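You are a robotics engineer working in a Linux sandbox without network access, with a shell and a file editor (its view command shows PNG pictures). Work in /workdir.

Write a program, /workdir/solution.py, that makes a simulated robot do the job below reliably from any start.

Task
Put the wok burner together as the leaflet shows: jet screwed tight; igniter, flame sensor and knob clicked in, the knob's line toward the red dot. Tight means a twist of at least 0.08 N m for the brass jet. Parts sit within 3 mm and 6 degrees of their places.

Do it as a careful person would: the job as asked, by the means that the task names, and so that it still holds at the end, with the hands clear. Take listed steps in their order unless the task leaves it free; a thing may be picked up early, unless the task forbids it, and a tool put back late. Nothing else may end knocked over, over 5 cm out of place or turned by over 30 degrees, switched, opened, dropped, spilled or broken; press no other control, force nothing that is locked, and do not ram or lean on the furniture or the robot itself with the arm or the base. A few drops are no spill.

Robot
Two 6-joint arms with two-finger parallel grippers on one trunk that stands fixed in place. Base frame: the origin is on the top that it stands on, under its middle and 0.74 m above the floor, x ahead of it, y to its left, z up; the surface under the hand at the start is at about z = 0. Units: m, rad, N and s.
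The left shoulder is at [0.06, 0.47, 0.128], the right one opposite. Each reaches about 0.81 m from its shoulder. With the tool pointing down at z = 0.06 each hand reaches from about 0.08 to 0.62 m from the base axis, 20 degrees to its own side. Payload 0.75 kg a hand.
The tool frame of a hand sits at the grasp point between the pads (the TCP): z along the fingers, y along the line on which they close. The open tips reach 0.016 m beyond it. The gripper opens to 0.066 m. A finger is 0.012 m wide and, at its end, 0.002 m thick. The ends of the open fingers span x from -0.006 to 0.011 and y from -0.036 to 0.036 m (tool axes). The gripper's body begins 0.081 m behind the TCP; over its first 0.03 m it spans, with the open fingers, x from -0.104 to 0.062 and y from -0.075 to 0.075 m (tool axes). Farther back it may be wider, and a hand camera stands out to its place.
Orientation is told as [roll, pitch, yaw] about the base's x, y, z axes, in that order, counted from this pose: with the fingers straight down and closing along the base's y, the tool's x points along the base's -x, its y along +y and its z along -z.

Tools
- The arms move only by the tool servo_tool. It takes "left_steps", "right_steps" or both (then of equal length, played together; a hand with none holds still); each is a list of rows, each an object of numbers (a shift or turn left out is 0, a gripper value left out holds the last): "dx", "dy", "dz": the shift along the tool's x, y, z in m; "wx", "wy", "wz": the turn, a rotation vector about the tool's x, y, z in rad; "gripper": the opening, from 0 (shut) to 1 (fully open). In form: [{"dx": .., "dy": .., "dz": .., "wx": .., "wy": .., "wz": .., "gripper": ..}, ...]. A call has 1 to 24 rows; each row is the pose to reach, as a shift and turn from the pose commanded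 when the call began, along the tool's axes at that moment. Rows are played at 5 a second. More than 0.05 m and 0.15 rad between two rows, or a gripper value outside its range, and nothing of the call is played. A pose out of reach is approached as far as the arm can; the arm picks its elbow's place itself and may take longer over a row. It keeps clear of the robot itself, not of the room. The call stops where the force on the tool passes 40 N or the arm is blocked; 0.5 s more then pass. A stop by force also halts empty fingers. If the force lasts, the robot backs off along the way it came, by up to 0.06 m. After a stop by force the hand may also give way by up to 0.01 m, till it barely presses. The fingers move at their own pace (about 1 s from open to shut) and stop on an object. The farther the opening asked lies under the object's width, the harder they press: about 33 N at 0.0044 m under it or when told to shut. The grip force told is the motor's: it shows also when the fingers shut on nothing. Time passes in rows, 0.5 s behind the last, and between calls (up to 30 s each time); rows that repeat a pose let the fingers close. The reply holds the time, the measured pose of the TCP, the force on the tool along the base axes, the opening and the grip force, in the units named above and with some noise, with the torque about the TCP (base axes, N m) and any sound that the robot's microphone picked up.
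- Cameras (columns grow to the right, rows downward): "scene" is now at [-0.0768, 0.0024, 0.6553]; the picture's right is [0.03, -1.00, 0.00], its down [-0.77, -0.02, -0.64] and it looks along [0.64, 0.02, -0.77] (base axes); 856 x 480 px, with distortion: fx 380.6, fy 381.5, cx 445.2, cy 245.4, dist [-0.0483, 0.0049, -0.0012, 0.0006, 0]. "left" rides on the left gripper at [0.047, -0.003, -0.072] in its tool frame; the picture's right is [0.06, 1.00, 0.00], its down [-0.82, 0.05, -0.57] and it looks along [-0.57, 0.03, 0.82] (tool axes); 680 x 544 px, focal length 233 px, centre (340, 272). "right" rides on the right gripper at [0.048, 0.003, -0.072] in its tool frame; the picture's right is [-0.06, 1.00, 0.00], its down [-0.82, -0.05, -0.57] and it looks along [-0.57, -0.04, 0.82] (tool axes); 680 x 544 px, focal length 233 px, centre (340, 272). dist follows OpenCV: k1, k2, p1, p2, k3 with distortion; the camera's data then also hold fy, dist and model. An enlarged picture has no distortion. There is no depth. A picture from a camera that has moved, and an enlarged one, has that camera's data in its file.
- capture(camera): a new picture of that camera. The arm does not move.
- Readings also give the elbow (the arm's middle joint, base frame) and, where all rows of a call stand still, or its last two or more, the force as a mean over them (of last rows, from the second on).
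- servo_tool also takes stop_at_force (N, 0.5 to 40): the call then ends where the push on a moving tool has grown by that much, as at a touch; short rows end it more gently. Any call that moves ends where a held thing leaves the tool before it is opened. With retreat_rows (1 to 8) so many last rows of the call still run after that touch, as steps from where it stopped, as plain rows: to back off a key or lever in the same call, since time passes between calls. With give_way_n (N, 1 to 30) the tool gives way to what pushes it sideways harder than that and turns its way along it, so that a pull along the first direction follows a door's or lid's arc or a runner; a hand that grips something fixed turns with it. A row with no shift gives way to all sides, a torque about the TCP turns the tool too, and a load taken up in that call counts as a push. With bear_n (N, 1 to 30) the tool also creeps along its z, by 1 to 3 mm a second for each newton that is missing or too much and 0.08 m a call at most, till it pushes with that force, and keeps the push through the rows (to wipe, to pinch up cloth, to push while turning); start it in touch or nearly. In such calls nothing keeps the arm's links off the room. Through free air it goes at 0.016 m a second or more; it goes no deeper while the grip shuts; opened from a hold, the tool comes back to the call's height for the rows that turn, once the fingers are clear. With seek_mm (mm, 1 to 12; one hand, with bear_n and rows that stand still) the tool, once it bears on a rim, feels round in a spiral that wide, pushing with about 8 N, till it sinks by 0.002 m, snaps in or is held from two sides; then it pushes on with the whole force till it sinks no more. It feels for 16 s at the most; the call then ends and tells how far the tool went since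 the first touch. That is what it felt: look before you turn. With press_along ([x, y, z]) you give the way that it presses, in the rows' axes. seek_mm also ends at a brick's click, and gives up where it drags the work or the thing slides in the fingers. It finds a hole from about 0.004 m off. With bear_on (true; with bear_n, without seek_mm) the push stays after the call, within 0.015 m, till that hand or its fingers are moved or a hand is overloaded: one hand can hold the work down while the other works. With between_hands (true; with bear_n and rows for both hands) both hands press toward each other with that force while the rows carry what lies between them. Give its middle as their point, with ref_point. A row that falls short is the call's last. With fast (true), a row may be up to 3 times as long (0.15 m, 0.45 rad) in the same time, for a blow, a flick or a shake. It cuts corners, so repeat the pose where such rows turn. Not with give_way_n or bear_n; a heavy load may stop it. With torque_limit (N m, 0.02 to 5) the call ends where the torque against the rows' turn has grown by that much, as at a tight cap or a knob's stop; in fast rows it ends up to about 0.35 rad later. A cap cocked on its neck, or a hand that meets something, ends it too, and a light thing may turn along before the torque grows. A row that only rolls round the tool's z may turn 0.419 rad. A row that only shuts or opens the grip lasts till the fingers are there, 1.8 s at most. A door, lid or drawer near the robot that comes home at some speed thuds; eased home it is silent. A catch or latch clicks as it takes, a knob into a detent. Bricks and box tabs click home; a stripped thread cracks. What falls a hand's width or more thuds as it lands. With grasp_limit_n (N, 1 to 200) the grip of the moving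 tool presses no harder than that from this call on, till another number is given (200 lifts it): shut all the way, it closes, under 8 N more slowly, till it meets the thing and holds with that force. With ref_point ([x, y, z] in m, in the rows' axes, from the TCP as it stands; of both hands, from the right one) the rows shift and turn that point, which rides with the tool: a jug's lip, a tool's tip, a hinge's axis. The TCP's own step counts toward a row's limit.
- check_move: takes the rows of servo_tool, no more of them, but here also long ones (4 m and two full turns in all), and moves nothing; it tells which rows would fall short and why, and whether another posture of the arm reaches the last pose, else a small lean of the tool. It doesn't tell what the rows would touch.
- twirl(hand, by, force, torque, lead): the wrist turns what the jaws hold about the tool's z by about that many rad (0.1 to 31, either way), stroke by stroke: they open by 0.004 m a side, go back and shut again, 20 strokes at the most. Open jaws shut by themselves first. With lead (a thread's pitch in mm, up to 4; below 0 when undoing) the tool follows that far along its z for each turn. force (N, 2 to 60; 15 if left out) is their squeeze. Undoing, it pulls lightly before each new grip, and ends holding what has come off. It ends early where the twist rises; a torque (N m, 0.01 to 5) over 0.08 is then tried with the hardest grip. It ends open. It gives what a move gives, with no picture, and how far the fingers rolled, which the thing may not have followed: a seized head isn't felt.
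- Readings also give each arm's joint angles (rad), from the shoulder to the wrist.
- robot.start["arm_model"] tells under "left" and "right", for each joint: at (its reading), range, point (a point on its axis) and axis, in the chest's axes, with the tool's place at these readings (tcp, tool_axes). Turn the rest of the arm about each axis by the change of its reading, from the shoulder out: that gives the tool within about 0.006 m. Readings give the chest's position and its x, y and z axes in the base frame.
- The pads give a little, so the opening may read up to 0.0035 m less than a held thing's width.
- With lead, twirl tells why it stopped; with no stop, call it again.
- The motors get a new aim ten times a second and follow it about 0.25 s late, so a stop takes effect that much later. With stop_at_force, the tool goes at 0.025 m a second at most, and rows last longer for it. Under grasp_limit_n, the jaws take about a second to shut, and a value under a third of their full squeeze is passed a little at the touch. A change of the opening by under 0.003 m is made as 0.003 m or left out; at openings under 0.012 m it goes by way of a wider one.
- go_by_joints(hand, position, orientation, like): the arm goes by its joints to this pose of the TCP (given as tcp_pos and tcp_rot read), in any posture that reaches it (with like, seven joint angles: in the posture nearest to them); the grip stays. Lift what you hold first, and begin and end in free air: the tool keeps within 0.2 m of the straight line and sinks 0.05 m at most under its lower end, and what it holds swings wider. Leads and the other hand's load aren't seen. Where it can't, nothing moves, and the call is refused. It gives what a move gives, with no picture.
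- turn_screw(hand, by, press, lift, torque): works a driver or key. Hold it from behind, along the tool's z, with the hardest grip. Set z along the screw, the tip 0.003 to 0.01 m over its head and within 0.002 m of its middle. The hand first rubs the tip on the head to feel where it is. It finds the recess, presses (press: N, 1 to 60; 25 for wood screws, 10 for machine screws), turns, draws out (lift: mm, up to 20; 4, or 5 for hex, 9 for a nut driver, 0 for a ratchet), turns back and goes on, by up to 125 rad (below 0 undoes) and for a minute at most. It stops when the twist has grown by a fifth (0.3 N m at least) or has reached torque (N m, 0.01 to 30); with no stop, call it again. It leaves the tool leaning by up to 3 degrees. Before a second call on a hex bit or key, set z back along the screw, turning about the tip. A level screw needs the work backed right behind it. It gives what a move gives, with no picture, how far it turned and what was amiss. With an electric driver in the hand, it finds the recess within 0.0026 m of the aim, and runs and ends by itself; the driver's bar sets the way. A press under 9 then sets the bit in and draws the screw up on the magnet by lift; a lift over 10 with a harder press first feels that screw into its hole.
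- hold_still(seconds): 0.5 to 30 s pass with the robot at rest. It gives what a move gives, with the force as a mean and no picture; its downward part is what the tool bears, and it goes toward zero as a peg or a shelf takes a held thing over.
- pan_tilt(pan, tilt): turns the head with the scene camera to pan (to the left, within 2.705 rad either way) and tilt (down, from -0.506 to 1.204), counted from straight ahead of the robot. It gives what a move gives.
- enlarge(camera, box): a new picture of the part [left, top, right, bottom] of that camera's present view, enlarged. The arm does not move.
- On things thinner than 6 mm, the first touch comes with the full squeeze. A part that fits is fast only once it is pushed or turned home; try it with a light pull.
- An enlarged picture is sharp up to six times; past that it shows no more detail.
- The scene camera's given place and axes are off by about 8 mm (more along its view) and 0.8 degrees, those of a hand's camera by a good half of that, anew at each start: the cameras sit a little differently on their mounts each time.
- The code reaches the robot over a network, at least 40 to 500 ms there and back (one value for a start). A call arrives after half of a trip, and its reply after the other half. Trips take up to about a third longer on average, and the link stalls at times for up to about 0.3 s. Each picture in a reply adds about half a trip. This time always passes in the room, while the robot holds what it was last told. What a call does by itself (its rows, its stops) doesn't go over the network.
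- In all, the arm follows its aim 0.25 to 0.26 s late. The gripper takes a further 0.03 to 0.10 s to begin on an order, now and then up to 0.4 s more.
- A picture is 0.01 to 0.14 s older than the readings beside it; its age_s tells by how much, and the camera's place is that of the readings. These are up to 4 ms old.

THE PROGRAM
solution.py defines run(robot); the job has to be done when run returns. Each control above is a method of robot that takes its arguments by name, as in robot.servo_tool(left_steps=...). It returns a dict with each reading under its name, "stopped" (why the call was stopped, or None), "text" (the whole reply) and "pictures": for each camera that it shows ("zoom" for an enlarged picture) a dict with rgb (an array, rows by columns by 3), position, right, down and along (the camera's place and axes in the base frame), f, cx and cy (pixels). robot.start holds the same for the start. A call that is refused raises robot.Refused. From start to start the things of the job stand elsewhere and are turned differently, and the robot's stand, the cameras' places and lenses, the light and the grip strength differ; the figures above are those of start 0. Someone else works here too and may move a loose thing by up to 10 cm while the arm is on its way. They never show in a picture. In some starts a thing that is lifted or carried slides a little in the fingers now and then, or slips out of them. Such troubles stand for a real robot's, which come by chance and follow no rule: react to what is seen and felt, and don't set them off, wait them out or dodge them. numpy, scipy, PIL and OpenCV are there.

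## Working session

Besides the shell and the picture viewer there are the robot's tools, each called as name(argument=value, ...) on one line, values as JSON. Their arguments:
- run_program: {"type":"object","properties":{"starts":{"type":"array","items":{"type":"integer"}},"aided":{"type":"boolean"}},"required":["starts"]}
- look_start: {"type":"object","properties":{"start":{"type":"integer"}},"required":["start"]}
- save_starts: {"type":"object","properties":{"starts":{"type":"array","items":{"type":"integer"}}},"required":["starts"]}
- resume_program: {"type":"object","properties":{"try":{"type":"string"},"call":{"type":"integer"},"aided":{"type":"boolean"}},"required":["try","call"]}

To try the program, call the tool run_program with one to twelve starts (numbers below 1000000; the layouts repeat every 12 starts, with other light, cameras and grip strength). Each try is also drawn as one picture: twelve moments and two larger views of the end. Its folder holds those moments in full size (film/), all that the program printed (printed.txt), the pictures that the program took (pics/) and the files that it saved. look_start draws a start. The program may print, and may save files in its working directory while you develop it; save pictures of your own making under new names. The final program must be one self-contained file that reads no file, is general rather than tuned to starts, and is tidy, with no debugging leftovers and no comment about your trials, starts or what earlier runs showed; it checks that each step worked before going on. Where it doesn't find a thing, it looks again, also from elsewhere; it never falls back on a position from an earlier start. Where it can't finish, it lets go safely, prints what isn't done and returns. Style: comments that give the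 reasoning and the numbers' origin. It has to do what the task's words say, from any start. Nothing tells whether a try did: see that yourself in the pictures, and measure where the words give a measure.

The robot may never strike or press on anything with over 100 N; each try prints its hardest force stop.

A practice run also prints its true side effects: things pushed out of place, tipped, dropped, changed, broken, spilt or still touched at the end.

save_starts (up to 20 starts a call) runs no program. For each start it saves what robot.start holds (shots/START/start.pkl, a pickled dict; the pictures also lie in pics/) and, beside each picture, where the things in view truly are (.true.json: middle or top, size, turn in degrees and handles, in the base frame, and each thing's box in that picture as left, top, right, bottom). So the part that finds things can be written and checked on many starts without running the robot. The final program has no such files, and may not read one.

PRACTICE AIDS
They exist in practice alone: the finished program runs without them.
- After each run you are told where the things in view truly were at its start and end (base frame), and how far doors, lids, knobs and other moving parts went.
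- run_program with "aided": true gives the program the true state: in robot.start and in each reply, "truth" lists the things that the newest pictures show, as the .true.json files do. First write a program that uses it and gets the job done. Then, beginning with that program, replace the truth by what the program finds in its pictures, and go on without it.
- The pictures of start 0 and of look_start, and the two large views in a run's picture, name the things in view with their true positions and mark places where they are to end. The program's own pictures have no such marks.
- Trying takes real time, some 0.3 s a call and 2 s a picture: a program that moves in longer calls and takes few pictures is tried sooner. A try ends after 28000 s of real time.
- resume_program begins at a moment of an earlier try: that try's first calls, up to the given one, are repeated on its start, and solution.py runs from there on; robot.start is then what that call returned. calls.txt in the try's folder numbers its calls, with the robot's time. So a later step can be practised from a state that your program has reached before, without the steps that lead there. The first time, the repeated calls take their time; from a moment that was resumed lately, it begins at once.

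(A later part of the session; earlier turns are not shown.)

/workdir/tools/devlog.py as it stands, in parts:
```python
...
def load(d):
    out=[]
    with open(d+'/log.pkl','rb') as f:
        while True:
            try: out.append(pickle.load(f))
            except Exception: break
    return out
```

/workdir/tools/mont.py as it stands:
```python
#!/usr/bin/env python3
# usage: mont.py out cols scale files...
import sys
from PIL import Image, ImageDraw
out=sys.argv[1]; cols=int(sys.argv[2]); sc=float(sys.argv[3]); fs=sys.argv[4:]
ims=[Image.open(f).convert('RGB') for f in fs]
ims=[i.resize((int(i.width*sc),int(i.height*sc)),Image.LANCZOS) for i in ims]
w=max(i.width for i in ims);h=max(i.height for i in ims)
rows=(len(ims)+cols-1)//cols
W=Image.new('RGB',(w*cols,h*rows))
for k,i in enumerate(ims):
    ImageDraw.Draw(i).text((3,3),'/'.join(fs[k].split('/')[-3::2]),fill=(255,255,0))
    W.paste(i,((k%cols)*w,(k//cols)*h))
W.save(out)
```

```bash
cd /workdir && cat src/d_arm.py
```

```text
# ----------------------------------------------------------------------------- an arm

class Trouble(Exception):
    """A step did not work out; the message tells what was seen or felt."""


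DOWN = np.diag([-1.0, 1.0, -1.0])       # the tool's axes at roll = pitch = yaw = 0
JOINTS = [0, 1, 3, 4, 5, 6]             # of the seven readings, the third is no joint
# Rows stay a little under the 0.05 m and 0.15 rad that servo_tool takes.
ROW_SHIFT, ROW_TURN, ROWS = 0.047, 0.143, 24
STIFFNESS = np.array([43, 265, 227, 78, 37, 10.4])      # of the joints' servos, N m / rad


def tool_axes(yaw, lean=0.0):
    """Fingers down, then leaning toward the heading yaw."""
    return turn(yaw * Z) @ turn(-lean * Y) @ DOWN


class Chain:
    """The kinematics of one arm, from the robot's own model."""

    def __init__(self, start, name):
        model, chest = start["arm_model"][name], np.array(start["chest position"])
        self.zero = np.array(model["at"])[JOINTS]
        self.low, self.high = np.array(model["range"])[JOINTS].T
        self.points = np.array(model["point"])[JOINTS] + chest
        self.axes = unit(np.array(model["axis"])[JOINTS])
        axes = Rotation.from_matrix(np.array(model["tool_axes"]).T).as_matrix()
        self.tcp = pose(np.array(model["tcp"]) + chest, axes)
        self.shoulder = self.points[1]

    def links(self, q):
        """The tool's pose, and a point and the direction of each joint's axis."""
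        M, points, axes = np.eye(4), [], []
        for point, axis, angle in zip(self.points, self.axes, q - self.zero):
            points.append(carry(M, point))
            axes.append(M[:3, :3] @ axis)
            R = turn(axis * angle)
            M = M @ pose(point - R @ point, R)
        return M @ self.tcp, np.array(points), np.array(axes)

    def forward(self, q):
        return self.links(q)[0]

    def jacobian(self, q, point):
        _, points, axes = self.links(q)
        return np.c_[np.cross(axes, point - points), axes].T

    def gravity(self, q):
        """The weight's torque on each joint. Rough masses do: Lag scales the result."""
        T, p, axes = self.links(q)
        masses = ((0.8, 0.3 * p[1] + 0.7 * p[2], 2), (1.1, 0.3 * p[2] + 0.7 * p[4], 3),
                  (0.8, (p[4] + T[:3, 3]) / 2, 5))
        return sum((np.cross(at - p, -9.8 * mass * Z) * axes).sum(1) * (np.arange(6) < bearers)
                   for mass, at, bearers in masses)

    def solve(self, poses):
        """Joint angles for many tool poses, elbow up and wrist unflipped; NaN out of reach.
        The last three axes meet in a point, which splits the problem in two."""
        def about(axis, angles):
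            return Rotation.from_rotvec(np.nan_to_num(angles)[:, None] * axis).as_matrix()

        def swing(axis, a, b):
            a, b = (v - np.multiply.outer(v @ axis, axis) for v in (a, b))
            return np.arctan2(np.cross(a, b) @ axis, (a * b).sum(-1))

        def undo(R, v):
            return np.einsum("nji,nj->ni", R, v)

        a, wrist = self.axes, self.points[4]
        upper, fore = self.points[2] - self.shoulder, wrist - self.points[2]
        to = (poses @ np.r_[carry(inverse(self.tcp), wrist), 1])[:, :3] - self.shoulder
        waist = swing(a[0], np.cross(a[1], Z), to)
        cosine = ((to * to).sum(1) - upper @ upper - fore @ fore) / 2 / length(upper) / length(fore)
        elbow = np.arccos(cosine.clip(-1, 1)) - swing(a[2], upper, fore)
        lift = swing(a[1], upper + about(a[2], elbow) @ fore, undo(about(a[0], waist), to))
        R = about(a[0], waist) @ about(a[1], lift) @ about(a[2], elbow)
        R = R.transpose(0, 2, 1) @ poses[:, :3, :3] @ self.tcp[:3, :3].T
        sense = np.sign(swing(a[4], a[3], a[5]) * self.zero[4])
        roll = swing(a[3], a[4], sense * np.cross(a[3], R @ a[5]))
        pitch = swing(a[4], a[5], undo(about(a[3], roll), R @ a[5]))
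        spin = swing(a[5], a[4], undo(about(a[3], roll) @ about(a[4], pitch), R @ a[4]))
        q = wrap(self.zero + np.c_[waist, lift, elbow, roll, pitch, spin])
        return np.where(abs(cosine)[:, None] < 1, q, np.nan)

    def discomfort(self, q):
        """0 for an easy posture, growing toward a stretched or folded elbow, a straight
        wrist and the joints' ends; infinite where the arm cannot be steered any more."""
        room = np.minimum(q - self.low, self.high - q)
        upper, fore = self.points[2] - self.shoulder, self.points[4] - self.points[2]
        bend = angle_between(upper, fore) + q[:, 2] - self.zero[2]
        tight = np.c_[room / 0.3, bend / 0.8, q[:, 4] / 0.6, (2.9 - bend) / 0.5,
                      (2.2 - abs(q[:, 3])) / 0.9]
        cost = ((1 - tight).clip(0) ** 2).sum(1)
        return np.where((tight > 0.25).all(1), 4 * cost, np.inf)


class Estimate:
    """Unknown weights of a linear model, learnt measurement by measurement (Kalman)."""

    def __init__(self, mean, deviation):
        self.mean, self.cover = np.array(mean, float), np.diag(np.square(deviation, dtype=float))

    def learn(self, rows, values, noise):
        gain = self.cover @ rows.T @ np.linalg.inv(rows @ self.cover @ rows.T + noise)
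        self.mean += gain @ (values - rows @ self.mean)
        self.cover -= gain @ rows @ self.cover


class Lag:
    """How far a joint's command has to lead the joint: a sag under the arm's weight, and a
    friction that grows with that load and changes sides with the way the joint moves."""

    # Per joint, in mrad: offset, sag per N m, friction, friction per N m; typical values
    # of these arms, which each move then corrects.
    TYPICAL = ((0, 0, 2.5, 0), (0, -2.8, 5, 1.6), (0, -1.6, 6, 1), (0, -6, 2, 1), (0, -15, 3, 5),
               (0, 0, 3, 0))
    DOUBT = ((1, 0, 1, 0), (3, 0.7, 2, 0.5), (3, 0.7, 2, 0.5), (1, 5, 1, 2), (2, 8, 1.5, 3),
             (1, 0, 1.5, 0))

    def __init__(self):
        self.joints = [Estimate(*values) for values in zip(self.TYPICAL, self.DOUBT)]

    @staticmethod
    def terms(torques, ways):
        return np.c_[np.ones(6), torques, ways, ways * abs(torques)]

    def lead(self, torques, ways):
        return (self.terms(torques, ways) * [joint.mean for joint in self.joints]).sum(1) / 1000

    def learn(self, torques, ways, leads, moved):
        for joint, terms, lead, counts in zip(self.joints, self.terms(torques, ways), leads, moved):
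            if counts:
                joint.cover[0, 0] += 0.7 ** 2       # a load taken up shifts the offset
                joint.learn(terms[None], [1000 * lead], [[1.0]])


class Arm:
    """One arm with its hand. All poses are true ones of the fingertips' frame, in the frame
    in which the head saw the burner; the motors' readings are corrected to that."""

    def __init__(self, robot, name):
        self.robot, self.name, self.side = robot, name, 1 if name == "left" else -1
        self.chain, self.lag = Chain(robot.start, name), Lag()
        self.read(robot.start)
        self.command = self.chain.forward(self.q)
        self.aim, self.ways, self.sounds = self.q.copy(), np.zeros(6), ""
        self.camera = inverse(self.command) @ camera_pose(robot.start["pictures"][name])
        self.tips = pose((0.003, 0, 0.016))
        size = self.error_terms(self.q).shape[1]
        self.errors = Estimate(np.zeros(size), np.ones(size))

    # -- where the hand is

    def read(self, reply):
        # The angles come in steps of 1.5 mrad, the tool's place to 0.1 mm: use both.
        q = np.array(reply[self.name + "_joint angles"])[JOINTS]
        place = self.chain.forward(q)[:3, 3]
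        J = self.chain.jacobian(q, place)[:3]
        miss = reply[self.name + "_tcp_pos"] - place
        self.q = q + J.T @ np.linalg.solve(J @ J.T + 0.2 ** 2 * np.eye(3), miss)
        self.gap = reply[self.name + "_width"]
        self.reply = reply

    def error_terms(self, q):
        """How the hand's true pose differs from the read one, per unit of each likely cause:
        joint offsets and their change with the angle, bending, the hand's and the foot's seat."""
        T = self.chain.forward(q) @ self.tips
        J = self.chain.jacobian(q, T[:3, 3])
        foot = np.eye(6)
        foot[:3, 3:] = np.cross(np.eye(3), T[:3, 3] - self.chain.shoulder).T
        return np.hstack([spread(8 * MM, 0.3 * DEG), foot[:, 3:] * 0.8 * DEG, J * 1.5 * DEG,
                          J * np.sin(q) * 0.5 * DEG, J * np.cos(q) * 0.5 * DEG,
                          J * self.chain.gravity(q) / STIFFNESS * 0.3,
                          spread(4 * MM, 0.7 * DEG, 3 * DEG, T[:3, :3])])

    def correction(self, q):
        tips = (self.chain.forward(q) @ self.tips)[:3, 3]
        return motion(self.error_terms(q) @ self.errors.mean, tips)

    def pose_at(self, q):
        return self.correction(q) @ self.chain.forward(q) @ self.tips

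    @property
    def pose(self):
        return self.pose_at(self.q)

    def doubt(self):
        terms = self.error_terms(self.q)
        floor = spread(0.7 * MM, 0.25 * DEG) ** 2
        return np.linalg.cholesky(terms @ self.errors.cover @ terms.T + floor)

    def seen_at(self, T, cover):
        """Learns from a true pose. The plain offsets may drift, so the last look counts most."""
        self.errors.cover[:6, :6] += np.diag([0.05] * 3 + [0.3] * 3) ** 2
        twist = twist_between(self.chain.forward(self.q) @ self.tips, T)
        self.errors.learn(self.error_terms(self.q), twist,
                          9 * cover + spread(0.15 * MM, 0.05 * DEG) ** 2)

    def joints_for(self, poses):
        """Joint angles for many poses, to a few mm: enough to choose among them."""
        tips = inverse(self.chain.forward(self.q)) @ self.pose
        return self.chain.solve(np.asarray(poses) @ inverse(tips))

    def solve(self, T):
        q = self.q
        for _ in range(3):
            goal = inverse(self.correction(q)) @ T @ inverse(self.tips)
            # At the very end of its reach the hand leans outward by up to 6 degrees.
            axis = np.cross(unit(goal[:3, 3] - self.chain.shoulder), Z)
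            leans = [motion(np.r_[0, 0, 0, axis * lean * DEG], carry(goal, self.tips[:3, 3])) @ goal
                     for lean in np.arange(0, 6.1, 0.5)]
            options = self.chain.solve(np.array(leans))
            usable = np.isfinite(self.chain.discomfort(options))
            usable[0] |= not usable.any() and bool(
                (options[0] > self.chain.low).all() and (options[0] < self.chain.high).all())
            if not usable.any():
                raise Trouble(f"the {self.name} hand does not reach {T[:3, 3].round(3)}")
            q = options[usable.argmax()]
        return q

    def body(self):
        return gripper(self.pose, self.gap)

    def limbs(self):
        """Upper arm and forearm as rods, for what they hide."""
        points = self.chain.links(self.q)[1]
        return [Body([peg(38, -25, length(b - a) / MM + 25)], pose(a, turn_onto(Z, unit(b - a))))
                for a, b in ((points[1], points[2]), (points[2], points[4]))]

    # -- moving it

    def call(self, control, **arguments):
        reply = getattr(self.robot, control)(**arguments)
        self.read(reply)
        return reply

    def send(self, aims, gap=None, **options):
        """Plays joint commands as rows of servo_tool, split to its limits."""
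        poses, before, last = [], self.aim, self.command
        for aim in aims:
            T = self.chain.forward(aim)
            step = twist_between(last, T)
            count = int(max(length(step[:3]) / ROW_SHIFT, length(step[3:]) / ROW_TURN)) + 1
            between = [before + (aim - before) * k / count for k in range(1, count + 1)]
            poses += [(q, blend(last, T, (k + 1) / count)) for k, q in enumerate(between)]
            before, last = aim, T
        for first in range(0, len(poses), ROWS):
            rows = []
            for aim, T in poses[first:first + ROWS]:
                step = twist_of(inverse(self.command) @ T, np.zeros(3))
                rows.append(dict(zip(("dx", "dy", "dz", "wx", "wy", "wz"), step.tolist())))
            if gap is not None:
                rows[0]["gripper"] = float(np.clip(gap / OPEN, 0, 1))
            reply = self.call("servo_tool", **{self.name + "_steps": rows}, **options)
            self.aim, self.command = aim, T
            if reply["stopped"]:
                self.lose_command()
                raise Trouble(f"the {self.name} arm was stopped: {reply['stopped']}")

    def lose_command(self):
        """After a stop the robot holds the arm about where it is."""
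        self.ways = np.zeros(6)
        self.aim = self.q + self.lag.lead(self.chain.gravity(self.q), self.ways)
        self.command = self.chain.forward(self.aim)

    def jump(self, q):
        """Goes by the joints. That also makes the commanded pose known again exactly."""
        T = self.chain.forward(q)
        angles = Rotation.from_matrix(T[:3, :3] @ DOWN).as_euler("xyz")
        self.call("go_by_joints", hand=self.name, position=T[:3, 3].tolist(),
                  orientation=angles.tolist(), like=np.insert(q, 2, 0).tolist())
        self.aim, self.command, self.ways = q.copy(), T, np.zeros(6)

    def leading(self, path):
        """The commands under which the joints really run along the path."""
        aims, before = [], self.q
        for q in path:
            self.ways = np.where(abs(q - before) > 0.0005, np.sign(q - before), self.ways)
            aims.append(q + self.lag.lead(self.chain.gravity(q), self.ways))
            before = q
        return aims

    def follow(self, path, gap=None):
        """Runs along a path of joint angles through free air, and learns from where it ends."""
        start = self.q
        self.send(self.leading(path), gap)
        last = path[-2] if len(path) > 1 else start
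        moved = (self.ways * (self.q - start) > 0.002) | (abs(path[-1] - last) > 0.01)
        self.lag.learn(self.chain.gravity(self.q), self.ways, self.aim - self.q, moved)

    def settle(self, T, within, tries=4):
        """Nudges the joints that stick short of the pose, or have run past it."""
        goal = self.solve(T)
        for _ in range(tries):
            miss = twist_between(self.pose, self.pose_at(goal))
            if length(miss[:3]) < within and length(miss[3:]) < 0.6 * DEG + 5 * within:
                break
            torques, short = self.chain.gravity(self.q), goal - self.q
            ways = np.where(abs(short) > 0.0006, np.sign(short), self.ways)
            # A joint that turns back crosses its friction first; rather too little than too much.
            back = goal + self.lag.lead(torques, 0.93 * ways)
            on = self.aim + short * (abs(short) > 0.0006)
            aim, self.ways, before = np.where(ways == self.ways, on, back), ways, self.q
            self.send([aim])
            self.lag.learn(torques, ways, aim - self.q, ways * (self.q - before) > 0.001)

    def line(self, A, B, step=0.02):
        """Joint angles along the straight way from pose A to pose B."""
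        twist = twist_between(A, B)
        count = int(max(length(twist[:3]) / step, length(twist[3:]) / (5 * step))) + 1
        return [self.solve(blend(A, B, k / count)) for k in range(1, count + 1)]

    def move(self, T, within=None, step=0.02, gap=None):
        path = self.line(self.pose, T, step)
        if abs(np.diff([self.q] + path, axis=0)).max() > 1:
            raise Trouble(f"the {self.name} wrist would have to flip")
        self.follow(path, gap)
        if within:
            self.settle(T, within)

    def swing(self, start, goal):
        """Joint angles from one posture to another, gently at both ends."""
        poses = [self.chain.forward(start + (goal - start) * k / 8) for k in range(9)]
        twists = [twist_between(A, B) for A, B in zip(poses, poses[1:])]
        rows = 8 * max(max(length(t[:3]) / ROW_SHIFT, length(t[3:]) / ROW_TURN) for t in twists)
        speeds = np.r_[0.5, np.ones(int(1.05 * rows)), 0.5]
        return [start + (goal - start) * share for share in speeds.cumsum() / speeds.sum()]

    def grip(self, gap, **options):
        self.send([self.aim], gap, **options)
```

```bash
cd /workdir && cat src/e_find.py
```

```text
# ----------------------------------------------------------------------------- finding parts

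# Brightness, red over green and green over blue (logarithms): the middle and the spread of
# each paint, wide enough for daylight, lamplight and shade.
COLOURS = {"brass": ((4.55, 0.22, 0.6), (0.45, 0.2, 0.2)),
           "copper": ((4.85, 0.42, 0.4), (0.45, 0.17, 0.25)),
           "white": ((5.35, 0, 0), (0.28, 0.12, 0.12)),
           "grey": ((4.75, 0.08, 0.08), (0.35, 0.12, 0.12)),
           "black": ((4.2, -0.05, -0.08), (0.5, 0.13, 0.16)),
           "green": ((4.95, -0.45, -0.1), (0.45, 0.15, 0.15)),
           "red": ((4.7, 0.9, -0.1), (0.5, 0.25, 0.2))}
SURE, FAINT = 0.55, 0.3    # shares of a part's edges: wood grain and clutter give under 0.4
UPRIGHT = 0.03              # decides between upright and upside down where both fit alike


def tones(logs):
    return logs @ np.array([[1 / 3, 1, 0], [1 / 3, -1, 1], [1 / 3, 0, -1]], np.float32)


def likeness(values, middle, width):
    return np.exp(-0.5 * (((values - middle) / width) ** 2).sum(-1))


def paint_match(views, part, blockers):
    """How much of the part's visible surface has the part's colour."""
    found = [0.0]
    for view in views:
        rays = unit(carry(part.T, part.middle + 0.9 * (part.skin - part.middle)) - view.eye)
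        depth = part.cut(view.eye, rays)
        free = depth < first_cut(blockers, view.eye, rays)
        points = view.eye + rays[free] * depth[free, None]
        u, v = view.project(points[view.shows(points)])[0].round().astype(int).T
        found += list(likeness(tones(view.level(0)[v, u]), *COLOURS[part.colour]))
    return float(np.mean(found))


class Chart:
    """Views from one place, laid flat as a map of the table, for the search by colour."""

    CELL = 2 * MM

    def __init__(self, views, tops):
        self.views, self.eye = views, views[0].eye
        x, y = np.mgrid[0.02:0.74:self.CELL, -0.7:0.74:self.CELL]
        self.points = np.dstack([x, y, tops.T[2, 3] + (BOARD + 8) * MM + 0 * x]).astype(np.float32)
        self.tones, seen = np.zeros_like(self.points), np.zeros(x.shape, bool)
        for view in views:
            u, v = (view.project(self.points)[0] / 2).astype(np.float32).transpose(2, 0, 1)
            shown = view.shows(self.points)
            self.tones[shown] = tones(cv2.remap(view.level(1), u, v, cv2.INTER_LINEAR)[shown])
            seen |= shown
        rays = unit(self.points - self.eye).reshape(-1, 3)
        heights = self.eye[2] + rays[:, 2] * tops.cut(self.eye, rays) - tops.T[2, 3]
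        heights = (heights.reshape(x.shape) / MM).round()
        # A spot is odd where it differs from the surface that belongs there: the steel, the
        # base's sides, the board, the table, or the dark plates under the arms.
        plates = (x < 0.165) & (abs(abs(y) - 0.46) < 0.105)
        surfaces = [(heights == 0, 5), ((heights < 0) & (heights > BOARD), 5), (heights == BOARD, 5),
                    ((heights == TABLE) & ~plates, 13), (plates & (y > 0), 13), (plates & (y < 0), 13)]
        self.odd = (seen & (heights >= TABLE)).astype(np.float32)
        for area, doubt in surfaces:
            if (area & seen).any():
                near = ndimage.maximum_filter(area, doubt)
                self.odd[near] *= 1 - self.plainness(area & seen)[near]

    def plainness(self, area):
        """How like its surface each spot is. Shade is followed by a mean over some 30 mm
        that leaves out what stands out."""
        ground = np.median(self.tones[area], axis=0)
        for _ in range(3):
            weights = area * (likeness(self.tones, ground, (0.2, 0.04, 0.07)) + 1e-3)
            sums = np.dstack([self.tones * weights[..., None], weights]).astype(np.float32)
            sums = cv2.blur(cv2.blur(sums, (31, 31)), (31, 31))
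            ground = sums[..., :3] / (sums[..., 3:] + 1e-9)
        return likeness(self.tones, ground, (0.25, 0.05, 0.08))

    def spots(self, colour, inner, outer, blockers, count):
        """Rays to the likeliest patches of that colour with the shape of that ring or disc."""
        patches = self.odd * likeness(self.tones, *COLOURS[colour])
        known = patches > 0.05
        known[known] = np.isfinite(first_cut(blockers, self.eye, unit(self.points[known] - self.eye)))
        patches[ndimage.binary_dilation(known)] = 0
        half = int(outer / self.CELL) + 7
        radii = self.CELL * np.hypot(*np.mgrid[-half:half + 1, -half:half + 1])
        on, around = (radii >= inner) & (radii <= outer), radii > outer + 8 * MM
        merit = cv2.filter2D(patches, -1, on / on.sum() - 0.8 * around / around.sum())
        merit = cv2.GaussianBlur(merit, (0, 0), 1.5)
        peaks = np.nonzero((merit == ndimage.maximum_filter(merit, 9)) & (merit > 0.02))
        best = np.argsort(-merit[peaks])[:count]
        return list(zip(merit[peaks][best], unit(self.points[peaks][best] - self.eye)))


def leaning(tilts, step):
    """Rotations that tip a part by each tilt in all directions, about a step apart."""
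    return [turn(way * Z) @ turn(tilt * Y) for tilt in tilts
            for way in np.linspace(0, 2 * np.pi, int(2 * np.pi * np.sin(tilt) / step) + 1, False)]


def attitudes(part, level):
    """How a part may lie on a level top, or else leaning on something."""
    if part.name == "pan support":
        return [turn(way * Z) @ turn(side * X) for way in np.arange(0, 360, 6) * DEG
                for side in (np.pi / 2, -np.pi / 2)]
    step = min(4 * MM / part.radius, 14 * DEG)
    if level:
        return leaning(part.rests, step)
    # The board's edge lifts one side of a part by 12 mm.
    tilts = np.arange(0, np.pi, step)
    near = abs(tilts[:, None] - part.rests).min(1) < 17 * MM / part.radius
    return leaning(tilts[near], step)


def spin_marks(views, part, T, blockers):
    """Turns a part about its axis to where its spokes or its line show."""
    def merit(angle):
        marks = part.marks.at(T @ pose(rotation=turn(angle * Z)))
        traces = [Trace(view, [marks], [part.outline.at(T), *blockers], T[:3, 3]) for view in views]
        return sum(len(trace.points) * (trace.scores(np.zeros((1, 6)), MM)[0] - 0.2)
                   for trace in traces if len(trace.points))
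    return T @ pose(rotation=turn(Z * max(np.arange(0, 360 / part.folds, 5) * DEG, key=merit)))


class Sighting:
    """A part fitted to some views, starting from pose T that is off by about shift and tilt."""

    def __init__(self, views, part, T, blockers, shift, tilt, spun=False):
        centre = carry(T, part.middle)
        unsure = spread(shift, tilt, tilt if part.folds and not spun else 1e-4, T[:3, :3])
        grain = float(np.clip(max(shift, tilt * part.radius) / 2, 0.7 * MM, 2 * MM))
        model = part.outline if spun else part
        fit = Fit(views, [model.at(T)], blockers, centre, unsure, grain)
        if spun:
            T = spin_marks(views, part, fit.M @ T, blockers)
            fit = Fit(views, [part.at(T)], blockers, carry(T, part.middle),
                      spread(shift, tilt, 5 * DEG, T[:3, :3]), MM, search=False)
        self.T, self.support, self.cover = fit.M @ T, fit.support, fit.cover
        # Few edges agree by chance more easily than many.
        self.merit = fit.support * fit.count / (fit.count + 6) + UPRIGHT * self.T[2, 2]


def recognise(views, part, centre, rotations, blockers, possible, reach=14 * MM):
    """The best sighting of the part near a point, in any of these rotations."""
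    view = min(views, key=lambda v: abs(v.project(centre)[0] / v.size - 0.5).max())
    steps = np.arange(-reach, reach, 1.3 * MM)
    across = turn_onto(Z, unit(centre - view.eye))[:, :2]
    shifts = np.array(list(itertools.product(steps, steps))) @ across.T
    near = centre + (part.skin - part.middle) * 1.2
    hiding = [body for body in blockers if isinstance(body, Part)
              and np.isfinite(body.cut(near, unit(view.eye - near))).any()]
    tried = []
    for R in rotations:
        T = part.about(centre, R)
        trace = Trace(view, [part.outline.at(T)], hiding, centre)
        if len(trace.points):
            scores = trace.scores(np.c_[shifts, 0 * shifts], 1.5 * MM, 80)
            tried.append((scores.max() + UPRIGHT * R[2, 2], shifted(T, shifts[scores.argmax()])))
    views = [v for v in views if v.shows(carry(part.about(centre, np.eye(3)), part.skin)).any()]
    sightings = []
    for _, T in sorted(tried, key=lambda entry: -entry[0])[:40]:
        if len(sightings) < 4 and possible(T) and all(
                angle_between(T[:3, 2], other.T[:3, 2]) > 2 * MM / part.radius
                for other in sightings):
            sightings.append(Sighting(views, part, T, blockers, 2 * MM, 3 * MM / part.radius,
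                                      bool(part.marks)))
    return max(sightings, key=lambda sighting: sighting.merit, default=None)


class Bench:
    """What is known of the burner, of the furniture around it and of the parts."""

    def __init__(self, burner, shoulders):
        self.burner, self.parts = burner, kit()
        self.fittings, self.tops = Body(FITTINGS, burner), Body(TOPS, burner)
        self.stands, self.leaflet = Body(STANDS, burner), Body([LEAFLET], burner)
        self.feet = [Body([peg(75, -128, 40)], pose(shoulder)) for shoulder in shoulders]

    def things(self, but=None):
        """All that stands on the tops."""
        return [self.fittings, self.stands] + [
            part for part in self.parts if part is not but and part.T is not None]

    def solids(self, but=None):
        return [self.tops, *self.things(but)]

    def obstacles(self, but=None):
        return [*self.solids(but), self.leaflet, *self.feet]

    def grounded(self, part, T, eye):
        """Slides a part along the line of sight till it rests on something, as one picture
        tells its direction far better than its distance. None if it could not lie so."""
        bearers = [self.tops, self.fittings, self.stands] + [
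            other for other in self.parts if other.seat is not None]
        skin = carry(T, part.skin[::len(part.skin) // 300 + 1])
        shifts = np.arange(-24, 24, 0.8)[:, None] * MM * unit(carry(T, part.middle) - eye)
        room = distances(bearers, (skin + shifts[:, None]).reshape(-1, 3), 4 * MM)
        room = room.reshape(len(shifts), -1)
        # Of two touches the farther one counts: a part may lie tucked behind an edge.
        best = (abs(room.min(1)) - 0.08 * MM * np.arange(len(shifts))).argmin()
        feet = skin[room[best] < 3 * MM] - carry(T, part.middle)
        ways = np.array([heading(k * 30 * DEG) for k in range(12)])
        if abs(room[best].min()) < 1.5 * MM and (feet @ ways.T).max(0).min() > -4 * MM:
            return shifted(T, shifts[best])
        return None

    def heights(self, points, but=None):
        """How high whatever stands under these points reaches."""
        above = np.atleast_2d(points) * [1, 1, 0] + 0.3 * Z
        return 0.3 - first_cut(self.solids(but), above, 0 * above - Z)

    def level_around(self, part, centre):
        around = [centre + share * part.radius * heading(k * 22.5 * DEG)
                  for k in range(16) for share in (0.5, 1.1)]
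        return np.ptp(self.heights(around, part).clip(-1)) < 2 * MM

    def search(self, chart, part, hiders):
        """Poses in which the chart's views may show the part, the likeliest first."""
        blockers, found = self.solids(part) + hiders, []
        radii = np.linalg.norm(part.skin[:, :2] - part.middle[:2], axis=1)
        spots = chart.spots(part.colour, radii.min() - 4 * MM, max(radii.max(), 8 * MM),
                            [*self.things(part), self.leaflet, *self.feet, *hiders], 5)
        for patch, ray in spots:
            ground = self.tops.cut(chart.eye, ray[None])[0]
            if np.isinf(ground) or (found and patch < 0.5 * spots[0][0]):
                continue
            centre = chart.eye + ray * (ground + 9 * MM / ray[2])
            rotations = attitudes(part, self.level_around(part, centre))
            seen = recognise(chart.views, part, centre, rotations, blockers,
                             lambda T: self.grounded(part, T, chart.eye) is not None)
            if seen and seen.merit > FAINT:
                paint = paint_match(chart.views, part.at(seen.T), blockers)
                T = self.grounded(part, seen.T, chart.eye)
                if paint > 0.15 and T is not None and distances(
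                        self.things(part), carry(T, part.skin), MM).min() > -3 * MM:
                    found.append((seen.merit + 0.4 * patch + 0.2 * paint, T))
        self.last_merit = sorted([f[0] for f in found])[::-1]
        return [T for _, T in sorted(found, key=lambda entry: -entry[0])]
```

```bash
cd /workdir && cat tools/dev.py tools/devlog.py solution.py; cat /tmp/f1.py /tmp/f2.py /tmp/m.py /tmp/c1.py
```

```text
import sys, json, glob, os, pickle
os.environ.setdefault("OPENBLAS_NUM_THREADS","1")
sys.path.insert(0,'/workdir/tools')
for _f in sorted(glob.glob('/workdir/src/[a-y]_*.py')):
    exec(compile(open(_f).read(),_f,'exec'))
from PIL import Image
from devlog import load
np.set_printoptions(precision=2,suppress=True,linewidth=160)
R0=np.diag([-1.,1,-1])
def pic(path):
    d=json.load(open(path[:-4]+'.json')); d['rgb']=np.array(Image.open(path).convert('RGB')); return d
def rawview(path):
    p=pic(path); v=View(p,camera_pose(p)); v.T0=v.T.copy(); v.name=path; return v
def draw(view,bodies,blockers=(),img=None,color=(0,255,0),sc=1):
    if img is None: img=cv2.resize(view.rgb,None,fx=sc,fy=sc,interpolation=cv2.INTER_CUBIC)
    t=Trace(view,bodies,blockers,np.zeros(3))
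    for u,v in (t.pixels+.5)*sc-.5:
        cv2.circle(img,(int(round(u*8)),int(round(v*8))),7,color,-1,cv2.LINE_AA,3)
    return img
def mont(ims,cols,out='/tmp/a.png',sc=1,labels=None):
    ims=[cv2.resize(i,None,fx=sc,fy=sc,interpolation=cv2.INTER_AREA) for i in ims]
    h=max(i.shape[0] for i in ims); w=max(i.shape[1] for i in ims)
    W=np.zeros((h*((len(ims)+cols-1)//cols),w*cols,3),np.uint8)
    for k,i in enumerate(ims):
        if labels: cv2.putText(i,str(labels[k]),(3,13),0,0.45,(255,255,0),1,cv2.LINE_AA)
        W[k//cols*h:k//cols*h+i.shape[0],k%cols*w:k%cols*w+i.shape[1]]=i
    Image.fromarray(W).save(out)
def tcp(r,h): return pose(r[h+'_tcp_pos'],Rotation.from_euler('xyz',r[h+'_tcp_rot']).as_matrix()@R0)
def onplane(v,px,z):
    r=v.rays(np.array(px,float)); return v.eye+r*((z-v.eye[2])/r[:,2])[:,None]
def tw(t): return np.r_[t[:3]/MM,t[3:]/DEG]
def kind_of(n):
    for k in('cover','support','base','tube','head','ring','crown','disc','bezel','jet','igniter','sensor','knob'):
        if k in n: return k
def crop(views,c,bodies,blockers=(),r=.035,n=230,color=(0,255,0)):
    v=min(views,key=lambda v:abs(v.project(c)[0]/v.size-.5).max()); px,dep=v.project(c); s=n/(2*r*v.f/dep)
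    A=np.array([[s,0,n/2-s*px[0]],[0,s,n/2-s*px[1]]]); im=cv2.warpAffine(v.rgb,A,(n,n),flags=cv2.INTER_CUBIC)
    if bodies:
        for u,w in Trace(v,bodies,blockers,c).pixels@A[:,:2].T+A[:,2]:
            if abs(u)<1e4 and abs(w)<1e4: cv2.circle(im,(int(u*8),int(w*8)),5,color,-1,cv2.LINE_AA,3)
    return im
import pickle, time
class Logged:
    """dev only: records every call"""
    def __init__(s,robot):
        s.r=robot; s.start=robot.start; s.Refused=robot.Refused; s.n=0
        s.f=open('log.pkl','wb'); s.rec('start',{},robot.start); s.last=robot.start; s.truth=robot.start.get('truth')
    def rec(s,name,kw,r):
        d={k:v for k,v in r.items() if k!='pictures'}
        d['pictures']={c:{a:b for a,b in p.items() if a!='rgb'} for c,p in r.get('pictures',{}).items()}
        pickle.dump((s.n,name,kw,d),s.f); s.f.flush()
    def __getattr__(s,name):
        def f(**kw):
            s.n+=1
            try: r=getattr(s.r,name)(**kw)
            except s.Refused as e:
                s.rec(name,kw,{'text':'REFUSED '+str(e),'stopped':'refused'}); raise
            s.rec(name,kw,r); s.last=r
            if r.get('truth'): s.truth=r['truth']
            return r
        return f
def load(d):
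    out=[]
    with open(d+'/log.pkl','rb') as f:
        while True:
            try: out.append(pickle.load(f))
            except Exception: break
    return out
exec(open('/workdir/tools/dev.py').read())
from devlog import Logged
import time
def run(robot):
    robot=Logged(robot); t0=time.time()
    arms=[Arm(robot,h) for h in('left','right')]
    for a in arms: a.jump(a.solve(pose((0.25,a.side*0.55,0.33),tool_axes(0))))
    robot.pan_tilt(pan=0,tilt=0.95)
    p=robot.capture(camera='scene')['pictures']['scene']; v=View(p,camera_pose(p))
    for x0,x1 in((0.08,0.34),(0.3,0.68)):
        for y0,y1 in((-.58,-.14),(-.18,.24),(.2,.64)):
            px=v.project(np.array(list(itertools.product((x0,x1),(y0,y1),(0,.04)))))[0]
            robot.enlarge(camera='scene',box=np.r_[px.min(0).clip(0),np.minimum(px.max(0),v.size)].round().astype(int).tolist())
    B=np.array([t['centre'] for t in robot.start['truth'] if 'base' in t['name']][0])
    out=open('out.txt','w')
    for a in arms:
        for d,yaw,lean in [((-.02,.24,.15),-1.3,.95),((0,.04,.12),-.8,.4),((-.08,.08,.1),0.3,0)]:
            T=pose(B+np.array(d)*[1,a.side,1],tool_axes(yaw*a.side,lean))
            a.follow(a.swing(a.q,a.solve(T))); print('swing',tw(twist_between(a.pose,T)),file=out)
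            robot.capture(camera=a.name)
            if yaw==-.8:
                robot.enlarge(camera=a.name,box=[220,180,460,372])
                for s in[(0,0,-.02),(.002,.002,.003)]:
                    T=shifted(T,s); a.move(T); print('move',tw(twist_between(a.pose,T)),file=out)
                    for k in range(2): a.settle(T,.0003,1); print('  settle',tw(twist_between(a.pose,T)),file=out)
        a.follow(a.swing(a.q,a.solve(pose(B+np.array((-.02,.24*a.side,.15)),tool_axes(-1.3*a.side,.95)))))
        print([j.mean for j in a.lag.joints],file=out)
    print('wall',round(t0),round(time.time()-t0))
exec(open('/tmp/f2.py').read()); allp={}
for d in DS:
    t0=time.time(); vs,T,b,tr=setup(d); ch=Chart(vs,b.tops); out=''
    for p in sorted(b.parts,key=lambda p:-p.radius):
        if p.T is None:
            c=b.search(ch,p,[]); t=tr[kind_of(p.name)]
            if not c: out+=' %s MISSING'%kind_of(p.name); continue
            p.T=c[0]; e=length(p.centre-t['centre'])/MM; a=angle_between(p.T[:3,2],Z)/DEG-t['tilt']; allp[d,kind_of(p.name)]=p.T
            out+=' %s %.0f/%.0f'%(kind_of(p.name)[:3],100*b.last_merit[0],100*(b.last_merit+[0])[1])+(' [%.0fmm %.0fdeg]'%(e,a) if e>2.5 or abs(a)>3 else '')+(' y%.0f'%(wrap(bearing(p.T[:3,0])-(t['yaw']+90)*DEG,2*np.pi/p.folds)/DEG) if p.folds else '')
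    print(d[-3:],'%.0fs'%(time.time()-t0),out)
pickle.dump(allp,open('/tmp/allp.pkl','wb'))
__name__='x'
exec(open('/tmp/m.py').read()); import time
def setup(d):
    vs,T,T2,f,L=tiles(d); tr=[r for r in L if r[1]=='capture'][0][3]['truth']
    S=np.array([t['centre'] for t in tr if 'support' in t['name']]); T=pose(T[:3,3],turn(Z*(bearing(S[0]-S[3])-np.pi/2)))
    for v in vs: v.T=T@v.T
    b=Bench(T,[(.06,.47,.128),(.06,-.47,.128)])
    for p,r in zip([p for p in b.parts if 'support' in p.name],RACKS): p.T=T@r
    return vs,T,b,{kind_of(t['name']):t for t in tr}
DS=sorted(glob.glob('runs/00[78]*'),key=lambda s:s[-3:])
exec(open('/workdir/tools/dev.py').read())
def tiles(d):
    L=load(d); B=[t for t in L[0][3]['truth'] if 'base' in t['name']][0]
    vs=[rawview(f) for f in sorted(glob.glob(d+'/pics/*zoom.png'))[:6]]
    yaw=(B['yaw']+90)*DEG; T=pose(np.array(B['centre'])+.0125*heading(yaw)+[0,0,.013],turn(yaw*Z))
    f=Fit(vs,[Body(FITTINGS,T)],[],T[:3,3],spread(.012,.8*DEG,1.5*DEG),grain=.003)
    T2=f.M@T; f=Fit(vs,[Body(FITTINGS,T2)],[],T[:3,3],spread(.012,1*DEG,1.5*DEG),grain=.001,search=False); T2=f.M@T2
    for v in vs: v.T=inverse(T2)@v.T
    return vs,T,T2,f,L
if __name__=='__main__':
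  for d in sorted(glob.glob('runs/00[78]*'),key=lambda s:s[-3:]):
    vs,T,T2,f,L=tiles(d); print(d,round(f.support,2),tw(twist_between(T,T2)),tw(np.sqrt(np.diag(f.cover))))
  for t in L[0][3]['truth']: print(t)
exec(open('/tmp/f2.py').read())
class R: pass
ims=[]
for d in DS[:6]:
    L=load(d)
    for k,h in enumerate(('left','right')):
        r=R(); r.start=L[0][3]; a=Arm(r,h)
        full=[rawview(f) for f in sorted(glob.glob(d+f'/pics/*{h}.png'))]; z=[rawview(sorted(glob.glob(d+'/pics/*zoom.png'))[6+k])]
        for v in full+z: v.T=a.camera
        out=''
        for vs in(full,z,full+z):
            T=a.tips
            for it in range(2):
                f=Fit(vs,[Body(finger_pair(FINGER_END,66),T,.001)],[Body(finger_pair(FINGER_ROOT,66),T)],a.camera[:3,3],spread(.004,.5*DEG),.002 if it==0 else .0007,it==0); T=f.M@T
            out+=' %.2f %s'%(f.support,tw(twist_between(a.tips,T)).round(1))
        print(out)
        if len(ims)<4: ims+=[draw(v,[Body(fingers(.066),T)]) for v in(full[2],z[0])]
mont(ims,2)
```

View /workdir/start0/pics/000_scene.png

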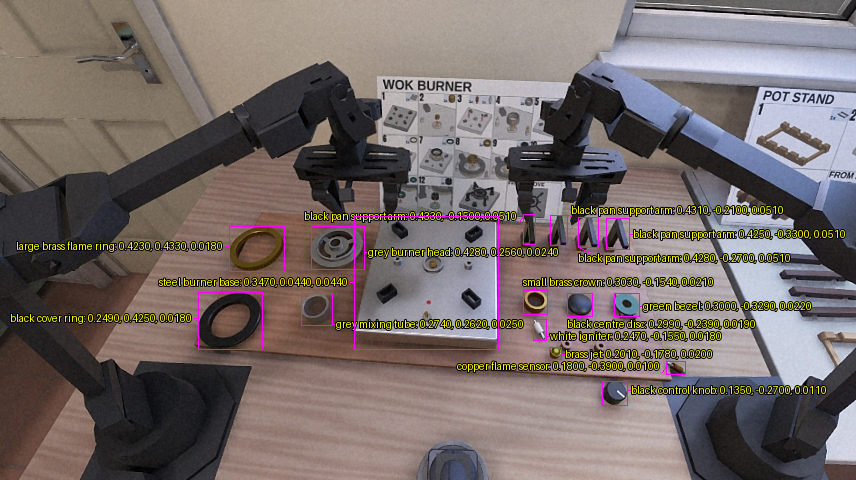

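```bash
cd /workdir && ls runs runs/008_start120 runs/008_start120/pics && python3 -c "
import sys; sys.path.insert(0,'tools')
from devlog import load
L=load('runs/008_start120')
for t in L[0][3]['truth']: print(t)
print(L[1][3]['text'])
" && python3 tools/mont.py /tmp/a.png 3 0.7 $(ls runs/008_start120/pics/*zoom.png | head -6 | tac)
```

```text
runs:
002_start0
004_start0
005_start0
006_start0
007_start121
007_start131
008_start120
008_start122
008_start123
008_start124
008_start125
008_start126
008_start127
008_start128
008_start129
008_start130

runs/008_start120:
calls.txt
film
film.png
log.pkl
out.txt
pics
printed.txt
solution.py

runs/008_start120/pics:
000_left.json
000_left.png
000_right.json
000_right.png
000_scene.json
000_scene.png
005_scene.json
005_scene.png
006_zoom.json
006_zoom.png
007_zoom.json
007_zoom.png
008_zoom.json
008_zoom.png
009_zoom.json
009_zoom.png
010_zoom.json
010_zoom.png
011_zoom.json
011_zoom.png
014_left.json
014_left.png
016_left.json
016_left.png
017_zoom.json
017_zoom.png
027_left.json
027_left.png
031_right.json
031_right.png
033_right.json
033_right.png
034_zoom.json
034_zoom.png
044_right.json
044_right.png
{'name': 'grey mixing tube', 'centre': [0.274, 0.262, 0.017], 'size': [0.052, 0.052, 0.026], 'yaw': -40.0, 'tilt': 0, 'foot_top_z': [0.004, 0.03]}
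{'name': 'grey burner head', 'centre': [0.428, 0.256, 0.016], 'size': [0.112, 0.112, 0.024], 'yaw': -93.0, 'tilt': 0, 'foot_top_z': [0.004, 0.027]}
{'name': 'large brass flame ring', 'centre': [0.423, 0.433, 0.01], 'size': [0.112, 0.112, 0.013], 'yaw': 141.0, 'tilt': 0, 'foot_top_z': [0.004, 0.017]}
{'name': 'black cover ring', 'centre': [0.249, 0.425, 0.01], 'size': [0.116, 0.116, 0.012], 'yaw': 109.0, 'tilt': 0, 'foot_top_z': [0.004, 0.016]}
{'name': 'small brass crown', 'centre': [0.303, -0.154, 0.013], 'size': [0.042, 0.042, 0.018], 'yaw': -93.0, 'tilt': 0, 'foot_top_z': [0.004, 0.022]}
{'name': 'black centre disc', 'centre': [0.299, -0.239, 0.011], 'size': [0.046, 0.046, 0.014], 'yaw': -93.0, 'tilt': 0, 'foot_top_z': [0.004, 0.017]}
{'name': 'black pan support arm', 'centre': [0.433, -0.15, 0.043], 'size': [0.074, 0.01, 0.078], 'yaw': -3.0, 'tilt': 0, 'foot_top_z': [0.004, 0.082]}
{'name': 'black pan support arm', 'centre': [0.431, -0.21, 0.043], 'size': [0.074, 0.01, 0.078], 'yaw': -3.0, 'tilt': 0, 'foot_top_z': [0.004, 0.082]}
{'name': 'black pan support arm', 'centre': [0.428, -0.27, 0.043], 'size': [0.074, 0.01, 0.078], 'yaw': -3.0, 'tilt': 0, 'foot_top_z': [0.004, 0.082]}
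{'name': 'black pan support arm', 'centre': [0.425, -0.33, 0.043], 'size': [0.074, 0.01, 0.078], 'yaw': -3.0, 'tilt': 0, 'foot_top_z': [0.004, 0.082]}
{'name': 'green bezel', 'centre': [0.3, -0.329, 0.014], 'size': [0.046, 0.046, 0.005], 'yaw': -93.0, 'tilt': 0, 'foot_top_z': [0.012, 0.017]}
{'name': 'brass jet', 'centre': [0.201, -0.178, 0.012], 'size': [0.018, 0.018, 0.017], 'yaw': -89.0, 'tilt': 0, 'foot_top_z': [0.004, 0.021]}
{'name': 'white igniter', 'centre': [0.247, -0.155, 0.01], 'size': [0.012, 0.012, 0.041], 'yaw': -96.0, 'tilt': 90, 'foot_top_z': [0.004, 0.016]}
{'name': 'copper flame sensor', 'centre': [0.18, -0.39, 0.002], 'size': [0.012, 0.012, 0.041], 'yaw': -96.0, 'tilt': 114, 'foot_top_z': [-0.013, 0.016]}
{'name': 'black control knob', 'centre': [0.135, -0.27, 0.003], 'size': [0.034, 0.034, 0.022], 'yaw': 133.0, 'tilt': 0, 'foot_top_z': [-0.008, 0.014]}
{'name': 'steel burner base', 'centre': [0.347, 0.044, 0.036], 'size': [0.25, 0.275, 0.064], 'yaw': -93.0, 'tilt': 0, 'foot_top_z': [0.004, 0.068]}
t: 2.3
left_tcp_pos: [0.2581, 0.5518, 0.3424]
left_tcp_rot: [-0.003, 0.016, 0.0]
left_ft_force: [6.9, 2.7, 7.4]
left_torque: [0.17, -0.24, 0.07]
left_width: 0.066
left_gripper_force: 0.1
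left_joint angles: [-0.389, -0.394, 0.0, 1.574, -0.003, 1.976, -0.391]
left_elbow: [0.004, 0.4469, 0.428]
right_tcp_pos: [0.3234, -0.1429, 0.236]
right_tcp_rot: [-0.009, 0.009, 0.0]
right_ft_force: [-3.5, -3.6, -3.7]
right_torque: [0.14, -0.16, -0.03]
right_width: 0.066
right_gripper_force: 0.0
right_joint angles: [0.892, 0.22, 0.0, 1.257, 0.002, 1.677, 0.89]
right_elbow: [0.1381, -0.3741, 0.408]
chest position: [-0.0002, -0.0001, 0.1281]
chest axes: [[1.0, 0.0, 0.0], [0.0, 1.0, 0.0], [0.0, 0.0, 1.0]]
head pan, tilt: [0.002, 1.019]
```

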